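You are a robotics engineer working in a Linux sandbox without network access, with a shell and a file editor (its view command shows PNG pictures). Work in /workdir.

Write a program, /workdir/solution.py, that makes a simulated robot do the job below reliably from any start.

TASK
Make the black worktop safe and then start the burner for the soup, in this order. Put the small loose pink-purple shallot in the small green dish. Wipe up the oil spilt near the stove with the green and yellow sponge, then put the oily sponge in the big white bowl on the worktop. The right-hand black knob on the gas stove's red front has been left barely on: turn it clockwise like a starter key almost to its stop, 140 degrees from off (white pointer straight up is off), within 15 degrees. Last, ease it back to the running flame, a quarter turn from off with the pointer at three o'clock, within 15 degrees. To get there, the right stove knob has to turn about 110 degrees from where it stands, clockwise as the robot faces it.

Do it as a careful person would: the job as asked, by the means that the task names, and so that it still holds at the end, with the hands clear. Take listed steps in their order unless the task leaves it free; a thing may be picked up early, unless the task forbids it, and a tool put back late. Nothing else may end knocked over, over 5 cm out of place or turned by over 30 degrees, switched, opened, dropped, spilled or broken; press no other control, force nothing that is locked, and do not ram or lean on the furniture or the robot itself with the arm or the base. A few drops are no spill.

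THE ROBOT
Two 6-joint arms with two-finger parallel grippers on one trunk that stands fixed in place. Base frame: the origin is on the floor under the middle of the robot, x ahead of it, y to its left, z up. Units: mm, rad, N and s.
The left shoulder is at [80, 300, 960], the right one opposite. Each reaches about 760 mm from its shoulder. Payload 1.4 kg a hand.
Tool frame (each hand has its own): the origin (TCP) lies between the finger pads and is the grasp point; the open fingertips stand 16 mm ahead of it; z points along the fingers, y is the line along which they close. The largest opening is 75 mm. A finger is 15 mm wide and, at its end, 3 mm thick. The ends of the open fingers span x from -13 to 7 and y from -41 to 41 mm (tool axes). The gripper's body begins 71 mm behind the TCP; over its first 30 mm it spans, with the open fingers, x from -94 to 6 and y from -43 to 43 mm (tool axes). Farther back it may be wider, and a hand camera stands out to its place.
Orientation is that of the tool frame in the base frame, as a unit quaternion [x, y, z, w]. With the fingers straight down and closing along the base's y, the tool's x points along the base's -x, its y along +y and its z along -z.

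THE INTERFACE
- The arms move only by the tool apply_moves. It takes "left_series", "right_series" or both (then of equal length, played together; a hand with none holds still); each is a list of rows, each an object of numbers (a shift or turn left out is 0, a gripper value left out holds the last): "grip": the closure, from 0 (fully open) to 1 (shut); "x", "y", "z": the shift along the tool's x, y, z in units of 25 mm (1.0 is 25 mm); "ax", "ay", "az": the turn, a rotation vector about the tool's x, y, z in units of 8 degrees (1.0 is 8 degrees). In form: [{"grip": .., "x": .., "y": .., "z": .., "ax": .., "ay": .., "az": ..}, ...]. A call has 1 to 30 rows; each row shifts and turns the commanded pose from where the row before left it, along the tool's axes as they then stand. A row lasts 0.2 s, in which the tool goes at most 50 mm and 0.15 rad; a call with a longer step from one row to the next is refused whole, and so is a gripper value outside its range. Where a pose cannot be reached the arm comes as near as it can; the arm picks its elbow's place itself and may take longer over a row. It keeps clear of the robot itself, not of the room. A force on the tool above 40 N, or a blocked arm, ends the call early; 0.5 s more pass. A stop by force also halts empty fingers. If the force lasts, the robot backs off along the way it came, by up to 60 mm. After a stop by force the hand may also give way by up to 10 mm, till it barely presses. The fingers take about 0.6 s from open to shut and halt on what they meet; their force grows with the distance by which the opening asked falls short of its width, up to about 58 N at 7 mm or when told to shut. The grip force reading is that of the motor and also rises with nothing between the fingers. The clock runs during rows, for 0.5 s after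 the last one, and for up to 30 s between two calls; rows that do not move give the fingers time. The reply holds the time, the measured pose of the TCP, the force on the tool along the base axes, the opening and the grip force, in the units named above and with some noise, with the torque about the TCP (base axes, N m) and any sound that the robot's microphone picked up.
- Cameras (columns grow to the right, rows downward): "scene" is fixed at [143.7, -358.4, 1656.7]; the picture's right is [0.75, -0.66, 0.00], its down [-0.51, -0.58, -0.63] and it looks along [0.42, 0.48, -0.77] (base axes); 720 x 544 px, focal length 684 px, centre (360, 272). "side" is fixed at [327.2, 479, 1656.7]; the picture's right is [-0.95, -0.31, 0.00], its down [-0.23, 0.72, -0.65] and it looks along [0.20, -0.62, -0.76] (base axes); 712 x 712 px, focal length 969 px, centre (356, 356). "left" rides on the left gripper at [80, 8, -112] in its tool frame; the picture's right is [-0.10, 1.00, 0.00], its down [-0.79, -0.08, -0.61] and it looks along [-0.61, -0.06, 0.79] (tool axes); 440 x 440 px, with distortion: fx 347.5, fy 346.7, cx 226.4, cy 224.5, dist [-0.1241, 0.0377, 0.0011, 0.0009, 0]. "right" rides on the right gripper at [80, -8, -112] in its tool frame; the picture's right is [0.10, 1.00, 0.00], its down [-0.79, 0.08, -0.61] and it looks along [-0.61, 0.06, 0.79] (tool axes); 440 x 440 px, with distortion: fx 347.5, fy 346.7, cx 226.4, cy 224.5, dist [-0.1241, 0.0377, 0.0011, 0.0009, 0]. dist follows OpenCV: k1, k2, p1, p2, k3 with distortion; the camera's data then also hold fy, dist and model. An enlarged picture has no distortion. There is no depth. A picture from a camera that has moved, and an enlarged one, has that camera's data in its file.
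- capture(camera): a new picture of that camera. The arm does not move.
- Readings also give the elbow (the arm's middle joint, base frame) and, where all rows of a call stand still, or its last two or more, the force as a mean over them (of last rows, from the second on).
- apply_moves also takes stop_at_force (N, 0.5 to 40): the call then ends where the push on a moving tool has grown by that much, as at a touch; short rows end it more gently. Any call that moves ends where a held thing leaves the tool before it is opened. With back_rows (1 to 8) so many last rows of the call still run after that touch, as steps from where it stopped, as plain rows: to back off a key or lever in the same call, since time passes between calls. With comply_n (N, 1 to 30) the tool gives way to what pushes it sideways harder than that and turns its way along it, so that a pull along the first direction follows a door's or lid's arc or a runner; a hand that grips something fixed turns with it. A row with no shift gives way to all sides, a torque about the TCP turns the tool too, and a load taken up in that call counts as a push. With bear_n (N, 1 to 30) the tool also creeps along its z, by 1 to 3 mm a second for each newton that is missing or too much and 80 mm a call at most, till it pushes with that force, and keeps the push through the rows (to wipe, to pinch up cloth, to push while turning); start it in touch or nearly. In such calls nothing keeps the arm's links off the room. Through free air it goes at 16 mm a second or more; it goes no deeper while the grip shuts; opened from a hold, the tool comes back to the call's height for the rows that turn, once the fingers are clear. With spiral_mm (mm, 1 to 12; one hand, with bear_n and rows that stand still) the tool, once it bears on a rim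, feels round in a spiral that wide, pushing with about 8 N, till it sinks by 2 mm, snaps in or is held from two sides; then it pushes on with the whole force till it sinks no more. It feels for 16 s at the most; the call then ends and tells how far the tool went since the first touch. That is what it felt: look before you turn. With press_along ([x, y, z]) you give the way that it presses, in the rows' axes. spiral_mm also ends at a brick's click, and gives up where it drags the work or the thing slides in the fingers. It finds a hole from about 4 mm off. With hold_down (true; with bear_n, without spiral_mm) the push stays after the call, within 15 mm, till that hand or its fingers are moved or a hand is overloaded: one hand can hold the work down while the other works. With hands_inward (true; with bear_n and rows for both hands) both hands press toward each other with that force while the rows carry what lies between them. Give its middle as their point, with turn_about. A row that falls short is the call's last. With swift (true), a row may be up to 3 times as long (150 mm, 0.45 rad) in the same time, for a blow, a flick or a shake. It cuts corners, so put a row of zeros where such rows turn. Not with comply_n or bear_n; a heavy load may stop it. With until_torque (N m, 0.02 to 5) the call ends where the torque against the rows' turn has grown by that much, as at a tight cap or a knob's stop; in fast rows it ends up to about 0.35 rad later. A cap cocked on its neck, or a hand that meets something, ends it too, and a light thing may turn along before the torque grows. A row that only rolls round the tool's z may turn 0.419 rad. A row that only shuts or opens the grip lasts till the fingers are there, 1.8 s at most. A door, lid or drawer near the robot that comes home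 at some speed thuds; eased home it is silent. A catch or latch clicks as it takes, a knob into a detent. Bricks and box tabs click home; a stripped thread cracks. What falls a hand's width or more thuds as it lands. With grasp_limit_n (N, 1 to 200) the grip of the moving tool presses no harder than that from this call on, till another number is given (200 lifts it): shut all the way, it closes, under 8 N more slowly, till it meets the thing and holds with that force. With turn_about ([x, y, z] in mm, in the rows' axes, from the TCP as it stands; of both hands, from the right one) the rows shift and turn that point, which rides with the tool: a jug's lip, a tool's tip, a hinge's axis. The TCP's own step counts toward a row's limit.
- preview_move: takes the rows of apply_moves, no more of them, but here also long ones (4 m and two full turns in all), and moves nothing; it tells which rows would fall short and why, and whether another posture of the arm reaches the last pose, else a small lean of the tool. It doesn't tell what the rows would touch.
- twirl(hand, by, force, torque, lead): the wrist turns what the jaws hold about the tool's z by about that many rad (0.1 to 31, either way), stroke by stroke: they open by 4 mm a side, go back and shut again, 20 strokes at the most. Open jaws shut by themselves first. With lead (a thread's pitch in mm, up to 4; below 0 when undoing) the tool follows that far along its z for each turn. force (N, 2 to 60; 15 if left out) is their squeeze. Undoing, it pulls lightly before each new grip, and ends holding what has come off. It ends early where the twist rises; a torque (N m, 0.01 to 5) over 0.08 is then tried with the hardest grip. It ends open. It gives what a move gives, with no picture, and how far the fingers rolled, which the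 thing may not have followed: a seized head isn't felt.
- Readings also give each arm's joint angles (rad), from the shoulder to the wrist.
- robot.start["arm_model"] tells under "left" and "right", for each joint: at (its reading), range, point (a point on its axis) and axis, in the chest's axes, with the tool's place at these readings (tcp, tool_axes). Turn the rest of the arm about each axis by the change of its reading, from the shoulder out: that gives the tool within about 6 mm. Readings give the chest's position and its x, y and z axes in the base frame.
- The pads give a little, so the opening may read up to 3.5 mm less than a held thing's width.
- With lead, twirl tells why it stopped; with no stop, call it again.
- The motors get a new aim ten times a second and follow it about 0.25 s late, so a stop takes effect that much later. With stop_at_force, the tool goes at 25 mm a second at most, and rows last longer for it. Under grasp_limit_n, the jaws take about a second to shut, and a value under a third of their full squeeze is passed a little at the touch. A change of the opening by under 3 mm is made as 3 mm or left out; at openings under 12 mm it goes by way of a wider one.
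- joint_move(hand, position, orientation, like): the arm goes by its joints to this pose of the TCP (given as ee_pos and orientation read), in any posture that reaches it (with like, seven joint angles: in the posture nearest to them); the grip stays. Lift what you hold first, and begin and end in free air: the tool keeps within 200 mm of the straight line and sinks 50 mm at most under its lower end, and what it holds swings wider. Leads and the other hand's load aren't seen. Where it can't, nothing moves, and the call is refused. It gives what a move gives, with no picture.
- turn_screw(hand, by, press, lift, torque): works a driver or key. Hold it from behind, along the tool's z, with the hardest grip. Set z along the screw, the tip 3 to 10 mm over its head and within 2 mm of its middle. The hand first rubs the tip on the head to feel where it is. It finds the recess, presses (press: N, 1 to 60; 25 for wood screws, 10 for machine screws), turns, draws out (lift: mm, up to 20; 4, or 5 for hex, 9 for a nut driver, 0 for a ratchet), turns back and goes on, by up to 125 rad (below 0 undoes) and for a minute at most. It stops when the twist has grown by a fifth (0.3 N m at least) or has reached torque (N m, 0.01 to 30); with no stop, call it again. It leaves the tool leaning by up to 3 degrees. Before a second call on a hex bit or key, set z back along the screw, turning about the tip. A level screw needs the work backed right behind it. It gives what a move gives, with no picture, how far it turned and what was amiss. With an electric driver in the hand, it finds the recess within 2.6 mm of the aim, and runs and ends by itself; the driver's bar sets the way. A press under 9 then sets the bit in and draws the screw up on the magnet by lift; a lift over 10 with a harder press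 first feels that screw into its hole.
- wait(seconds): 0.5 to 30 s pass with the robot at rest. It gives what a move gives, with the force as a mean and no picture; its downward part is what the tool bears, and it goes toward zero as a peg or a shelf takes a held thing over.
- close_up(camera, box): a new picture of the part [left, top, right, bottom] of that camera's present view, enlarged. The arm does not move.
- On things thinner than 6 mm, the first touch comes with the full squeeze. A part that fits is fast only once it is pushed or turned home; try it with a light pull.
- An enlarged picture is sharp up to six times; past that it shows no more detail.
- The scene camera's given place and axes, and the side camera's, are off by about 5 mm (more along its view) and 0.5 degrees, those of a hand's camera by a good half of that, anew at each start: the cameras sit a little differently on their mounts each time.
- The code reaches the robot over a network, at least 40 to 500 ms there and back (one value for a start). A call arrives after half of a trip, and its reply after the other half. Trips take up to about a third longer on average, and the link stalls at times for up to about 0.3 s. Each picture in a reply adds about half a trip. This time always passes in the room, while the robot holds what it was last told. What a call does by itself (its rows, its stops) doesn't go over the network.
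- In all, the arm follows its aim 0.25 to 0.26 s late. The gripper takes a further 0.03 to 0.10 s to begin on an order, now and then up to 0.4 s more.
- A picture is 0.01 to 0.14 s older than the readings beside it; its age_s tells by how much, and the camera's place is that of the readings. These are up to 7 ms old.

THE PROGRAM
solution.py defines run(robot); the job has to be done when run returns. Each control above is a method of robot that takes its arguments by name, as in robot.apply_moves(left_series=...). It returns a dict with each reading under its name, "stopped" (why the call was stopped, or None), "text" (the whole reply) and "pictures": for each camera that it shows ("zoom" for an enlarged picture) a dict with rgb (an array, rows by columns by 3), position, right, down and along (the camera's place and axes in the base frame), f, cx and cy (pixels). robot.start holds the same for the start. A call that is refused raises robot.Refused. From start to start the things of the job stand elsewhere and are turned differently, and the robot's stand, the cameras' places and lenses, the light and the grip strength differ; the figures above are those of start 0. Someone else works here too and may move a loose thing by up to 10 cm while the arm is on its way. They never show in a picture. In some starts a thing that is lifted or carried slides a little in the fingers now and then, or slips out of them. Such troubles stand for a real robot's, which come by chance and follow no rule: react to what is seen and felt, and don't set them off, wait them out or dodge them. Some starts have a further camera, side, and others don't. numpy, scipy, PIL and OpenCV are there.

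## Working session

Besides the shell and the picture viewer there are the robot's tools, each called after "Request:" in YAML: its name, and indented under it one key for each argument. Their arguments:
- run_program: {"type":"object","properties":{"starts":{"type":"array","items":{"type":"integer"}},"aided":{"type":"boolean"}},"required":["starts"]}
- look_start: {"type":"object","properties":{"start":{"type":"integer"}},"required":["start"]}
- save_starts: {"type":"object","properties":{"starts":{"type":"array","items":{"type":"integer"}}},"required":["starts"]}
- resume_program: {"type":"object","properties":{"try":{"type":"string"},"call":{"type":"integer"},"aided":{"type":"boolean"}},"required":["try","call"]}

Start 0 reads:
time: 0.0
left_ee_pos: [393.2, 301.3, 889.7]
left_orientation: [0.003, 1.0, 0.003, -0.009]
left_ft_force: [-0.9, 0.1, 0.6]
left_wrist_torque: [0.0, 0.04, 0.01]
left_grip_width: 74.9
left_finger_force: 0.1
left_joint angles: [0.0, 0.464, 0.0, 1.614, 1.08, 1.576, -0.005]
left_elbow: [198.1, 300.0, 1196.1]
right_ee_pos: [397.8, -302.9, 884.4]
right_orientation: [0.0, 1.0, -0.003, 0.002]
right_ft_force: [1.0, -0.1, 1.0]
right_wrist_torque: [0.01, -0.01, -0.01]
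right_grip_width: 74.9
right_finger_force: 0.1
right_joint angles: [-0.005, 0.468, 0.0, 1.628, 1.044, 1.578, -0.005]
right_elbow: [198.9, -300.9, 1196.0]
chest position: [0.0, -0.1, 960.1]
chest axes: [[1.0, 0.0, 0.0], [0.0, 1.0, 0.0], [0.0, 0.0, 1.0]]
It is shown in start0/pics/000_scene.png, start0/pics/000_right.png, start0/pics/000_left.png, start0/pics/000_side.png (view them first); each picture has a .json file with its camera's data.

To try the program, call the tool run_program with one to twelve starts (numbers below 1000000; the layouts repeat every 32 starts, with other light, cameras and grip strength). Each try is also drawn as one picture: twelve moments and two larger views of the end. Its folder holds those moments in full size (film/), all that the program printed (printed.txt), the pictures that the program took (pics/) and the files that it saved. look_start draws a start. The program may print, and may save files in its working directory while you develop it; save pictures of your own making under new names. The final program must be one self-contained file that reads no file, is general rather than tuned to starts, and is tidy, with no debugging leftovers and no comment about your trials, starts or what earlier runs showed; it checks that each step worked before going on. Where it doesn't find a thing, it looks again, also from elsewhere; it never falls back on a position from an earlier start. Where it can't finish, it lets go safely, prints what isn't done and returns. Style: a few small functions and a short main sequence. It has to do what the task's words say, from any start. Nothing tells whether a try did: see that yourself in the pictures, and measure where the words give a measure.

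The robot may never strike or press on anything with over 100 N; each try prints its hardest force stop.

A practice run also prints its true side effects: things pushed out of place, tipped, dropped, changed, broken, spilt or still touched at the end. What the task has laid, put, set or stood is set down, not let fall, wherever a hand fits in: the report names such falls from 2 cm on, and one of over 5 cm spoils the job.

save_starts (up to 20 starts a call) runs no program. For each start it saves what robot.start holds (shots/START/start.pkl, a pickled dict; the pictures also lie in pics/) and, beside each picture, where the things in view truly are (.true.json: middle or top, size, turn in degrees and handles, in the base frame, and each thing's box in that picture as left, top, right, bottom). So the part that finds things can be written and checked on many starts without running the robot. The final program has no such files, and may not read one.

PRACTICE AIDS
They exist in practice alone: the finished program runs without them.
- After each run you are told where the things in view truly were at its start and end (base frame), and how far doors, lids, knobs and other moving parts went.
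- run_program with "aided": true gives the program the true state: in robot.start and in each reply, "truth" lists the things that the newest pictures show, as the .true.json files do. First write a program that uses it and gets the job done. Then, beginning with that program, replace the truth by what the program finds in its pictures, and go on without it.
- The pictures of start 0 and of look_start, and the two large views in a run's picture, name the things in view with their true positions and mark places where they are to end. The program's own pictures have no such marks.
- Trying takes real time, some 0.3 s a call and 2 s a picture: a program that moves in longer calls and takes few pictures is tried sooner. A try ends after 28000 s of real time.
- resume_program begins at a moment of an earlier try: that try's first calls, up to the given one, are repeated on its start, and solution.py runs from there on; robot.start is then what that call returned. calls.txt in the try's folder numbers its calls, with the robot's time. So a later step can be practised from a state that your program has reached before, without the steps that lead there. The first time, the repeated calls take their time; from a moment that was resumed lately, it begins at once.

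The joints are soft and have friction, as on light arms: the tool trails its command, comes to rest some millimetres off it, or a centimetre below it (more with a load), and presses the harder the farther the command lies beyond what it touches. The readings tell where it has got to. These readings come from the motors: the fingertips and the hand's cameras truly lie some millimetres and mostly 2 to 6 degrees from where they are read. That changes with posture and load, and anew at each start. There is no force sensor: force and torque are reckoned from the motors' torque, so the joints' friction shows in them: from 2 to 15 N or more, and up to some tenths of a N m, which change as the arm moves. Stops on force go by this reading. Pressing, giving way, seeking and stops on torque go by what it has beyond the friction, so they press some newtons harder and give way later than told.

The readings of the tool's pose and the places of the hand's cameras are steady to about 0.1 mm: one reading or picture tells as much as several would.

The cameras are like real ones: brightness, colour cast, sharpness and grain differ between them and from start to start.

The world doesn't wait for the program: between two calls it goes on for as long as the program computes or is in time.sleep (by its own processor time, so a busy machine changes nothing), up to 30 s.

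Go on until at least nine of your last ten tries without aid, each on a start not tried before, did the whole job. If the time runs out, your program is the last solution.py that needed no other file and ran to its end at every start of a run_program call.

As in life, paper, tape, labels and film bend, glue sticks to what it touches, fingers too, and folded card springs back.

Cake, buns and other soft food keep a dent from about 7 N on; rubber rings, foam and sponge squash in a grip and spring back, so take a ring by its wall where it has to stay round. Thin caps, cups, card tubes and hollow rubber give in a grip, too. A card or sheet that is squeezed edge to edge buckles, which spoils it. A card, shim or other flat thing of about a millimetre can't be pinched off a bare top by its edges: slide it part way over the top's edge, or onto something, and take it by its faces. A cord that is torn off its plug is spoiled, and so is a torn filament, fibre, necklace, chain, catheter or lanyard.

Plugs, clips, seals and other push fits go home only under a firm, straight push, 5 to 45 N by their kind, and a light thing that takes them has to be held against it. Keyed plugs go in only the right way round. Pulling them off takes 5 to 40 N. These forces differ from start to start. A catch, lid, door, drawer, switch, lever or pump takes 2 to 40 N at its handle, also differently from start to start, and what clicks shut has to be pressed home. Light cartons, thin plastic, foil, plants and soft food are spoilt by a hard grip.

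```bash
cd /workdir; ls -laR . | head -50; cat start0/pics/*.json; nproc; free -g; python3 -c "import cv2, scipy, numpy, sys; print(cv2.__version__, scipy.__version__, numpy.__version__, sys.version)"
```

```text
.:
total 16
drwxr-xr-x  4 agent agent 4096 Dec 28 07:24 .
drwxr-xr-x 22 root  root  4096 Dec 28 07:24 ..
drwxr-xr-x  2 agent agent 4096 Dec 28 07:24 pics
drwxr-xr-x  3 agent agent 4096 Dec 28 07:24 start0

./pics:
total 8
drwxr-xr-x 2 agent agent 4096 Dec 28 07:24 .
drwxr-xr-x 4 agent agent 4096 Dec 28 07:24 ..

./start0:
total 12
drwxr-xr-x 3 agent agent 4096 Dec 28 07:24 .
drwxr-xr-x 4 agent agent 4096 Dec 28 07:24 ..
drwxr-xr-x 2 agent agent 4096 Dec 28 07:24 pics

./start0/pics:
total 1804
drwxr-xr-x 2 agent agent   4096 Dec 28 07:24 .
drwxr-xr-x 3 agent agent   4096 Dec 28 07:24 ..
-rw-r--r-- 1 agent agent    275 Jan  1  1970 000_left.json
-rw-r--r-- 1 agent agent 227387 Jan  1  1970 000_left.png
-rw-r--r-- 1 agent agent    275 Jan  1  1970 000_right.json
-rw-r--r-- 1 agent agent 296759 Jan  1  1970 000_right.png
-rw-r--r-- 1 agent agent    197 Jan  1  1970 000_scene.json
-rw-r--r-- 1 agent agent 627239 Jan  1  1970 000_scene.png
-rw-r--r-- 1 agent agent    196 Jan  1  1970 000_side.json
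-rw-r--r-- 1 agent agent 660044 Jan  1  1970 000_side.png
{"position": [315.5, 309.5, 1003.0], "right": [0.1035, 0.9947, 0.0043], "down": [0.7965, -0.0856, 0.5985], "along": [0.5957, -0.0585, -0.8011], "f": 347.5, "cx": 226.4, "cy": 224.5, "fy": 346.7, "dist": [-0.1241, 0.0377, 0.0011, 0.0009, 0], "model": "radial", "age_s": 0.029}{"position": [318.3, -310.2, 995.5], "right": [-0.0961, 0.9954, -0.0069], "down": [0.7841, 0.0799, 0.6154], "along": [0.6131, 0.0537, -0.7882], "f": 347.5, "cx": 226.4, "cy": 224.5, "fy": 346.7, "dist": [-0.1241, 0.0377, 0.0011, 0.0009, 0], "model": "radial", "age_s": 0.045}{"position": [143.7, -358.4, 1656.7], "right": [0.7515, -0.6598, 0.0], "down": [-0.5112, -0.5822, -0.6322], "along": [0.4171, 0.4751, -0.7748], "f": 684.0, "cx": 360.0, "cy": 272.0, "age_s": 0.062}{"position": [327.2, 479.0, 1656.7], "right": [-0.9512, -0.3086, 0.0], "down": [-0.2335, 0.7196, -0.6539], "along": [0.2018, -0.622, -0.7565], "f": 968.6, "cx": 356.0, "cy": 356.0, "age_s": 0.116}2
               total        used        free      shared  buff/cache   available
Mem:               3           0           3           0           0           3
Swap:              0           0           0
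4.12.0 1.16.1 2.3.5 3.13.15 (main, Aug  5 2026, 12:25:43) [GCC 15.3.0]
```

View /workdir/start0/pics/000_scene.png

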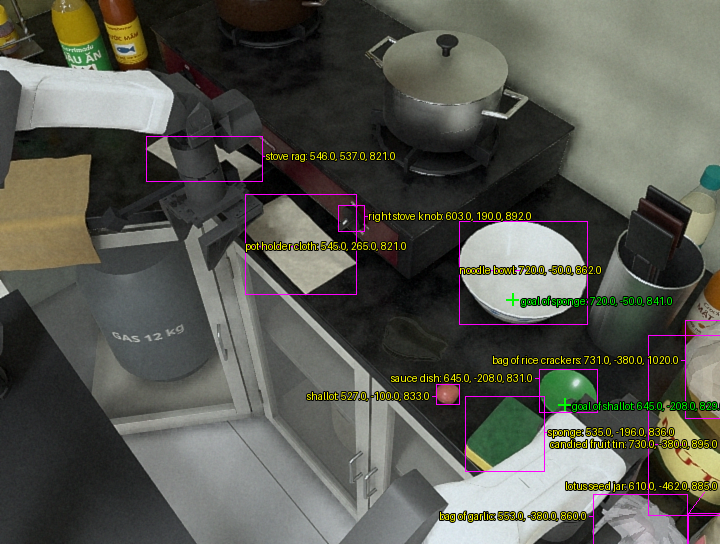

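View /workdir/start0/pics/000_side.png

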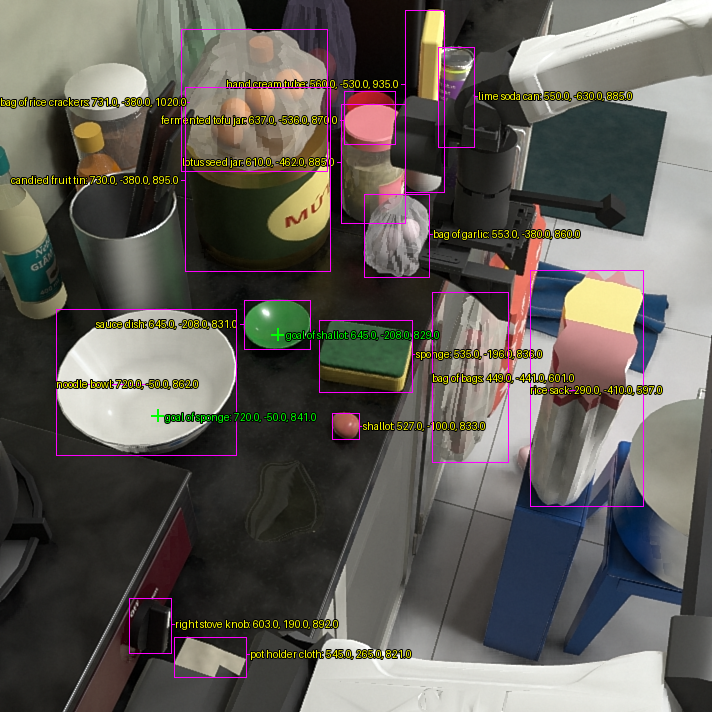

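View /workdir/start0/pics/000_left.png

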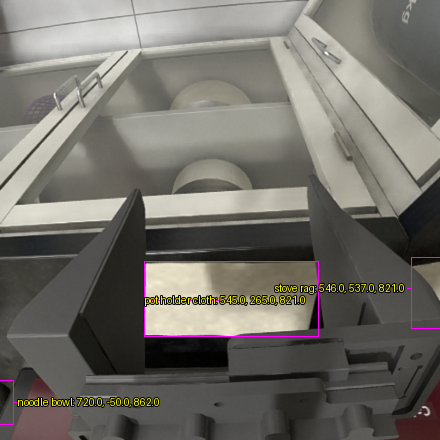

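View /workdir/start0/pics/000_right.png

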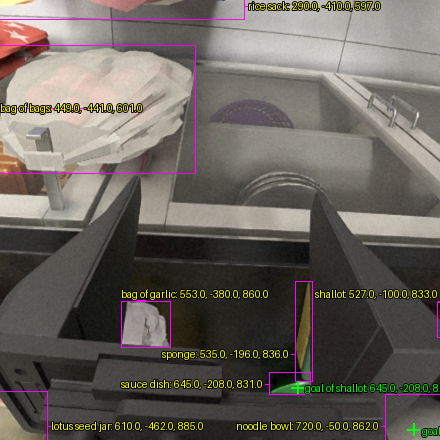

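Request:
save_starts:
  starts: [0,1,2,3,4,5,6,7,8,9,10,11,12,13,14,15,16,17,18,19]

```text
shots/0: start.pkl, pics/000_scene.true.json, pics/000_right.true.json, pics/000_left.true.json, pics/000_side.true.json
shots/1: start.pkl, pics/000_scene.true.json, pics/000_right.true.json, pics/000_left.true.json, pics/000_side.true.json
shots/2: start.pkl, pics/000_scene.true.json, pics/000_right.true.json, pics/000_left.true.json, pics/000_side.true.json
shots/3: start.pkl, pics/000_scene.true.json, pics/000_right.true.json, pics/000_left.true.json, pics/000_side.true.json
shots/4: start.pkl, pics/000_scene.true.json, pics/000_right.true.json, pics/000_left.true.json, pics/000_side.true.json
shots/5: start.pkl, pics/000_scene.true.json, pics/000_right.true.json, pics/000_left.true.json, pics/000_side.true.json
shots/6: start.pkl, pics/000_scene.true.json, pics/000_right.true.json, pics/000_left.true.json, pics/000_side.true.json
shots/7: start.pkl, pics/000_scene.true.json, pics/000_right.true.json, pics/000_left.true.json, pics/000_side.true.json
shots/8: start.pkl, pics/000_scene.true.json, pics/000_right.true.json, pics/000_left.true.json, pics/000_side.true.json
shots/9: start.pkl, pics/000_scene.true.json, pics/000_right.true.json, pics/000_left.true.json, pics/000_side.true.json
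shots/10: start.pkl, pics/000_scene.true.json, pics/000_right.true.json, pics/000_left.true.json, pics/000_side.true.json
shots/11: start.pkl, pics/000_scene.true.json, pics/000_right.true.json, pics/000_left.true.json, pics/000_side.true.json
shots/12: start.pkl, pics/000_scene.true.json, pics/000_right.true.json, pics/000_left.true.json, pics/000_side.true.json
shots/13: start.pkl, pics/000_scene.true.json, pics/000_right.true.json, pics/000_left.true.json, pics/000_side.true.json
shots/14: start.pkl, pics/000_scene.true.json, pics/000_right.true.json, pics/000_left.true.json, pics/000_side.true.json
shots/15: start.pkl, pics/000_scene.true.json, pics/000_right.true.json, pics/000_left.true.json, pics/000_side.true.json
shots/16: start.pkl, pics/000_scene.true.json, pics/000_right.true.json, pics/000_left.true.json, pics/000_side.true.json
shots/17: start.pkl, pics/000_scene.true.json, pics/000_right.true.json, pics/000_left.true.json, pics/000_side.true.json
shots/18: start.pkl, pics/000_scene.true.json, pics/000_right.true.json, pics/000_left.true.json, pics/000_side.true.json
shots/19: start.pkl, pics/000_scene.true.json, pics/000_right.true.json, pics/000_left.true.json, pics/000_side.true.json
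```

```bash
cd /workdir; ls -R shots/0 shots/1; cat shots/0/pics/000_scene.true.json; echo; python3 -c "
import pickle
d=pickle.load(open('shots/0/start.pkl','rb'))
for k,v in d.items():
    if k=='pictures':
        for c,p in v.items(): print(c,{a:(b if a!='rgb' else b.shape) for a,b in p.items()})
    else: print(k, repr(v))
"
```

```text
shots/0:
pics
start.pkl

shots/0/pics:
000_left.json
000_left.png
000_left.true.json
000_right.json
000_right.png
000_right.true.json
000_scene.json
000_scene.png
000_scene.true.json
000_side.json
000_side.png
000_side.true.json

shots/1:
pics
start.pkl

shots/1/pics:
000_left.json
000_left.png
000_left.true.json
000_right.json
000_right.png
000_right.true.json
000_scene.json
000_scene.png
000_scene.true.json
000_side.json
000_side.png
000_side.true.json
{"time_s": 0.0, "things": [{"name": "shallot", "centre": [527.0, -100.0, 833.0], "size": [32.0, 28.0, 26.0], "yaw": -33.0, "tilt": 0, "foot_top_z": [820.0, 846.0], "box": [436, 384, 459, 404]}, {"name": "sauce dish", "centre": [645.0, -208.0, 831.0], "size": [76.0, 76.0, 22.0], "yaw": -10.0, "tilt": 0, "foot_top_z": [820.0, 842.0], "box": [539, 369, 597, 412]}, {"name": "sponge", "centre": [535.0, -196.0, 836.0], "corners": [[583.0, -221.0, 823.0], [576.0, -162.0, 823.0], [487.0, -171.0, 849.0], [494.0, -230.0, 823.0]], "top_z": 852.0, "box": [465, 396, 544, 471]}, {"name": "noodle bowl", "centre": [720.0, -50.0, 862.0], "size": [179.0, 170.0, 85.0], "yaw": -90.0, "tilt": 0, "foot_top_z": [820.0, 905.0], "box": [459, 221, 587, 324]}, {"name": "right stove knob", "centre": [603.0, 190.0, 892.0], "handles": [[595.0, 190.0, 892.0]], "moves": "turns", "axis": [1.0, 0.0, 0.0], "pivot": [611.0, 190.0, 892.0], "now": 30.0, "shut_open": [0.0, 150.0], "box": [338, 205, 364, 231]}, {"name":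 "pot holder cloth", "centre": [545.0, 265.0, 821.0], "corners": [[600.0, 362.0, 821.0], [501.0, 367.0, 821.0], [492.0, 167.0, 821.0], [591.0, 163.0, 822.0]], "top_z": 824.0, "own_corners": [[501.0, 367.0, 821.0], [492.0, 167.0, 821.0], [591.0, 163.0, 822.0], [600.0, 362.0, 821.0]], "lies_open": 1.0, "box": [245, 194, 356, 294]}, {"name": "bag of garlic", "centre": [553.0, -380.0, 860.0], "size": [100.0, 80.0, 80.0], "yaw": -90.0, "tilt": 0, "foot_top_z": [820.0, 900.0], "box": [593, 494, 687, 544]}, {"name": "lotus seed jar", "centre": [610.0, -462.0, 885.0], "size": [80.0, 80.0, 130.0], "yaw": -71.0, "tilt": 0, "foot_top_z": [820.0, 950.0], "box": [688, 513, 720, 544]}, {"name": "hand cream tube", "centre": [560.0, -530.0, 935.0], "size": [72.0, 48.0, 230.0], "yaw": -80.0, "tilt": 0, "foot_top_z": [820.0, 1050.0]}, {"name": "stove rag", "centre": [546.0, 537.0, 821.0], "corners": [[612.0, 447.0, 822.0], [577.0, 644.0, 821.0], [479.0, 627.0, 821.0], [514.0, 431.0, 821.0]], "top_z": 823.0, "own_corners": [[479.0, 627.0, 821.0], [514.0, 431.0, 821.0], [612.0, 447.0, 822.0], [577.0, 644.0, 821.0]], "lies_open": 1.0, "box": [146, 136, 262, 181]}, {"name": "rice sack", "centre": [290.0, -410.0, 597.0], "size": [245.0, 103.0, 270.0], "yaw": -90.0, "tilt": 0, "foot_top_z": [462.0, 732.0]}, {"name": "fermented tofu jar", "centre": [637.0, -536.0, 870.0], "size": [68.0, 68.0, 100.0], "yaw": -90.0, "tilt": 0, "foot_top_z": [820.0, 920.0]}, {"name": "candied fruit tin", "centre": [730.0, -380.0, 895.0], "size": [170.0, 170.0, 150.0], "yaw": -80.0, "tilt": 0, "foot_top_z": [820.0, 970.0], "box": [648, 335, 720, 515]}, {"name": "bag of bags", "centre": [449.0, -441.0, 601.0], "size": [220.0, 85.0, 313.0], "yaw": -90.0, "tilt": 0, "foot_top_z": [445.0, 758.0]}, {"name": "lime soda can",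 "centre": [550.0, -630.0, 885.0], "size": [58.0, 58.0, 130.0], "yaw": -75.0, "tilt": 0, "foot_top_z": [820.0, 950.0]}, {"name": "bag of rice crackers", "centre": [731.0, -380.0, 1020.0], "size": [191.0, 159.0, 100.0], "yaw": -80.0, "tilt": 0, "foot_top_z": [970.0, 1070.0], "box": [685, 320, 720, 418]}]}
stopped None
text 'time: 0.0\nleft_ee_pos: [393.2, 301.3, 889.7]\nleft_orientation: [0.003, 1.0, 0.003, -0.009]\nleft_ft_force: [-0.9, 0.1, 0.6]\nleft_wrist_torque: [0.0, 0.04, 0.01]\nleft_grip_width: 74.9\nleft_finger_force: 0.1\nleft_joint angles: [0.0, 0.464, 0.0, 1.614, 1.08, 1.576, -0.005]\nleft_elbow: [198.1, 300.0, 1196.1]\nright_ee_pos: [397.8, -302.9, 884.4]\nright_orientation: [0.0, 1.0, -0.003, 0.002]\nright_ft_force: [1.0, -0.1, 1.0]\nright_wrist_torque: [0.01, -0.01, -0.01]\nright_grip_width: 74.9\nright_finger_force: 0.1\nright_joint angles: [-0.005, 0.468, 0.0, 1.628, 1.044, 1.578, -0.005]\nright_elbow: [198.9, -300.9, 1196.0]\nchest position: [0.0, -0.1, 960.1]\nchest axes: [[1.0, 0.0, 0.0], [0.0, 1.0, 0.0], [0.0, 0.0, 1.0]]'
time 0.0
left_ee_pos [393.2, 301.3, 889.7]
left_orientation [0.003, 1.0, 0.003, -0.009]
left_ft_force [-0.9, 0.1, 0.6]
left_wrist_torque [0.0, 0.04, 0.01]
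left_grip_width 74.9
left_finger_force 0.1
left_joint angles [0.0, 0.464, 0.0, 1.614, 1.08, 1.576, -0.005]
left_elbow [198.1, 300.0, 1196.1]
right_ee_pos [397.8, -302.9, 884.4]
right_orientation [0.0, 1.0, -0.003, 0.002]
right_ft_force [1.0, -0.1, 1.0]
right_wrist_torque [0.01, -0.01, -0.01]
right_grip_width 74.9
right_finger_force 0.1
right_joint angles [-0.005, 0.468, 0.0, 1.628, 1.044, 1.578, -0.005]
right_elbow [198.9, -300.9, 1196.0]
chest position [0.0, -0.1, 960.1]
chest axes [[1.0, 0.0, 0.0], [0.0, 1.0, 0.0], [0.0, 0.0, 1.0]]
scene {'position': array([ 143.7, -358.4, 1656.7]), 'right': array([ 0.7515, -0.6598,  0.    ]), 'down': array([-0.5112, -0.5822, -0.6322]), 'along': array([ 0.4171,  0.4751, -0.7748]), 'f': 684.0, 'cx': 360.0, 'cy': 272.0, 'age_s': 0.062, 'rgb': (544, 720, 3)}
right {'position': array([ 318.3, -310.2,  995.5]), 'right': array([-0.0961,  0.9954, -0.0069]), 'down': array([0.7841, 0.0799, 0.6154]), 'along': array([ 0.6131,  0.0537, -0.7882]), 'f': 347.5, 'cx': 226.4, 'cy': 224.5, 'fy': 346.7, 'dist': array([-0.1241,  0.0377,  0.0011,  0.0009,  0.    ]), 'model': 'radial', 'age_s': 0.045, 'rgb': (440, 440, 3)}
left {'position': array([ 315.5,  309.5, 1003. ]), 'right': array([0.1035, 0.9947, 0.0043]), 'down': array([ 0.7965, -0.0856,  0.5985]), 'along': array([ 0.5957, -0.0585, -0.8011]), 'f': 347.5, 'cx': 226.4, 'cy': 224.5, 'fy': 346.7, 'dist': array([-0.1241,  0.0377,  0.0011,  0.0009,  0.    ]), 'model': 'radial', 'age_s': 0.029, 'rgb': (440, 440, 3)}
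side {'position': array([ 327.2,  479. , 1656.7]), 'right': array([-0.9512, -0.3086,  0.    ]), 'down': array([-0.2335,  0.7196, -0.6539]), 'along': array([ 0.2018, -0.622 , -0.7565]), 'f': 968.6, 'cx': 356.0, 'cy': 356.0, 'age_s': 0.116, 'rgb': (712, 712, 3)}
arm_model {'left': {'at': [-0.00052, 0.46478, 0.0, 1.61426, 1.08036, 1.57533, -0.00541], 'range': [[-2.58309, 3.01942], [-1.53589, 2.05949], [0.0, 0.0], [0.03491, 3.05433], [-1.53589, 1.53589], [0.03491, 3.10669], [-2.05949, 2.05949]], 'point': [[60.0, 300.0, -40.9], [80.0, 300.0, 0.0], [80.0, 300.0, 0.0], [198.3, 300.1, 236.0], [441.6, 300.2, 169.2], [479.7, 300.2, 94.5], [439.6, 300.4, 59.9]], 'axis': [[0.0, 0.0, -1.0], [-0.0006, 1.0, 0.0], [0.0, 0.0, 0.0], [-0.0006, 1.0, 0.0], [-0.0006, 1.0, 0.0], [0.9998, 0.0006, -0.0178], [0.0178, -0.0046, 0.9998]], 'slides': [False, False, False, False, False, False, False], 'tcp': [393.3, 301.2, -70.3], 'tool_axes': [[-0.9998, 0.0048, 0.0178], [0.0049, 1.0, 0.0045], [-0.0178, 0.0046, -0.9998]]}, 'right': {'at': [-0.00454, 0.46775, 0.0, 1.62787, 1.04283, 1.57848, -0.00454], 'range': [[-2.58309, 3.01942], [-1.53589, 2.05949], [0.0, 0.0], [0.03491, 3.05433], [-1.53589, 1.53589], [0.03491, 3.10669], [-2.05949, 2.05949]], 'point': [[60.0, -300.0, -40.9], [80.0, -300.1, 0.0], [80.0, -300.1, 0.0], [199.0, -300.6, 235.6], [441.1, -301.7, 164.8], [480.9, -301.9, 90.9], [441.5, -302.0, 55.5]], 'axis': [[0.0, 0.0, 1.0], [0.0046, 1.0, 0.0], [0.0, 0.0, 0.0], [0.0046, 1.0, 0.0], [0.0046, 1.0, 0.0], [-1.0, 0.0046, -0.0031], [0.0031, -0.0077, -1.0]], 'slides': [False, False, False, False, False, False, False], 'tcp': [397.9, -303.0, -75.6], 'tool_axes': [[-1.0, 0.0, -0.0031], [0.0, 1.0, -0.0077], [0.0031, -0.0077, -1.0]]}}
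```

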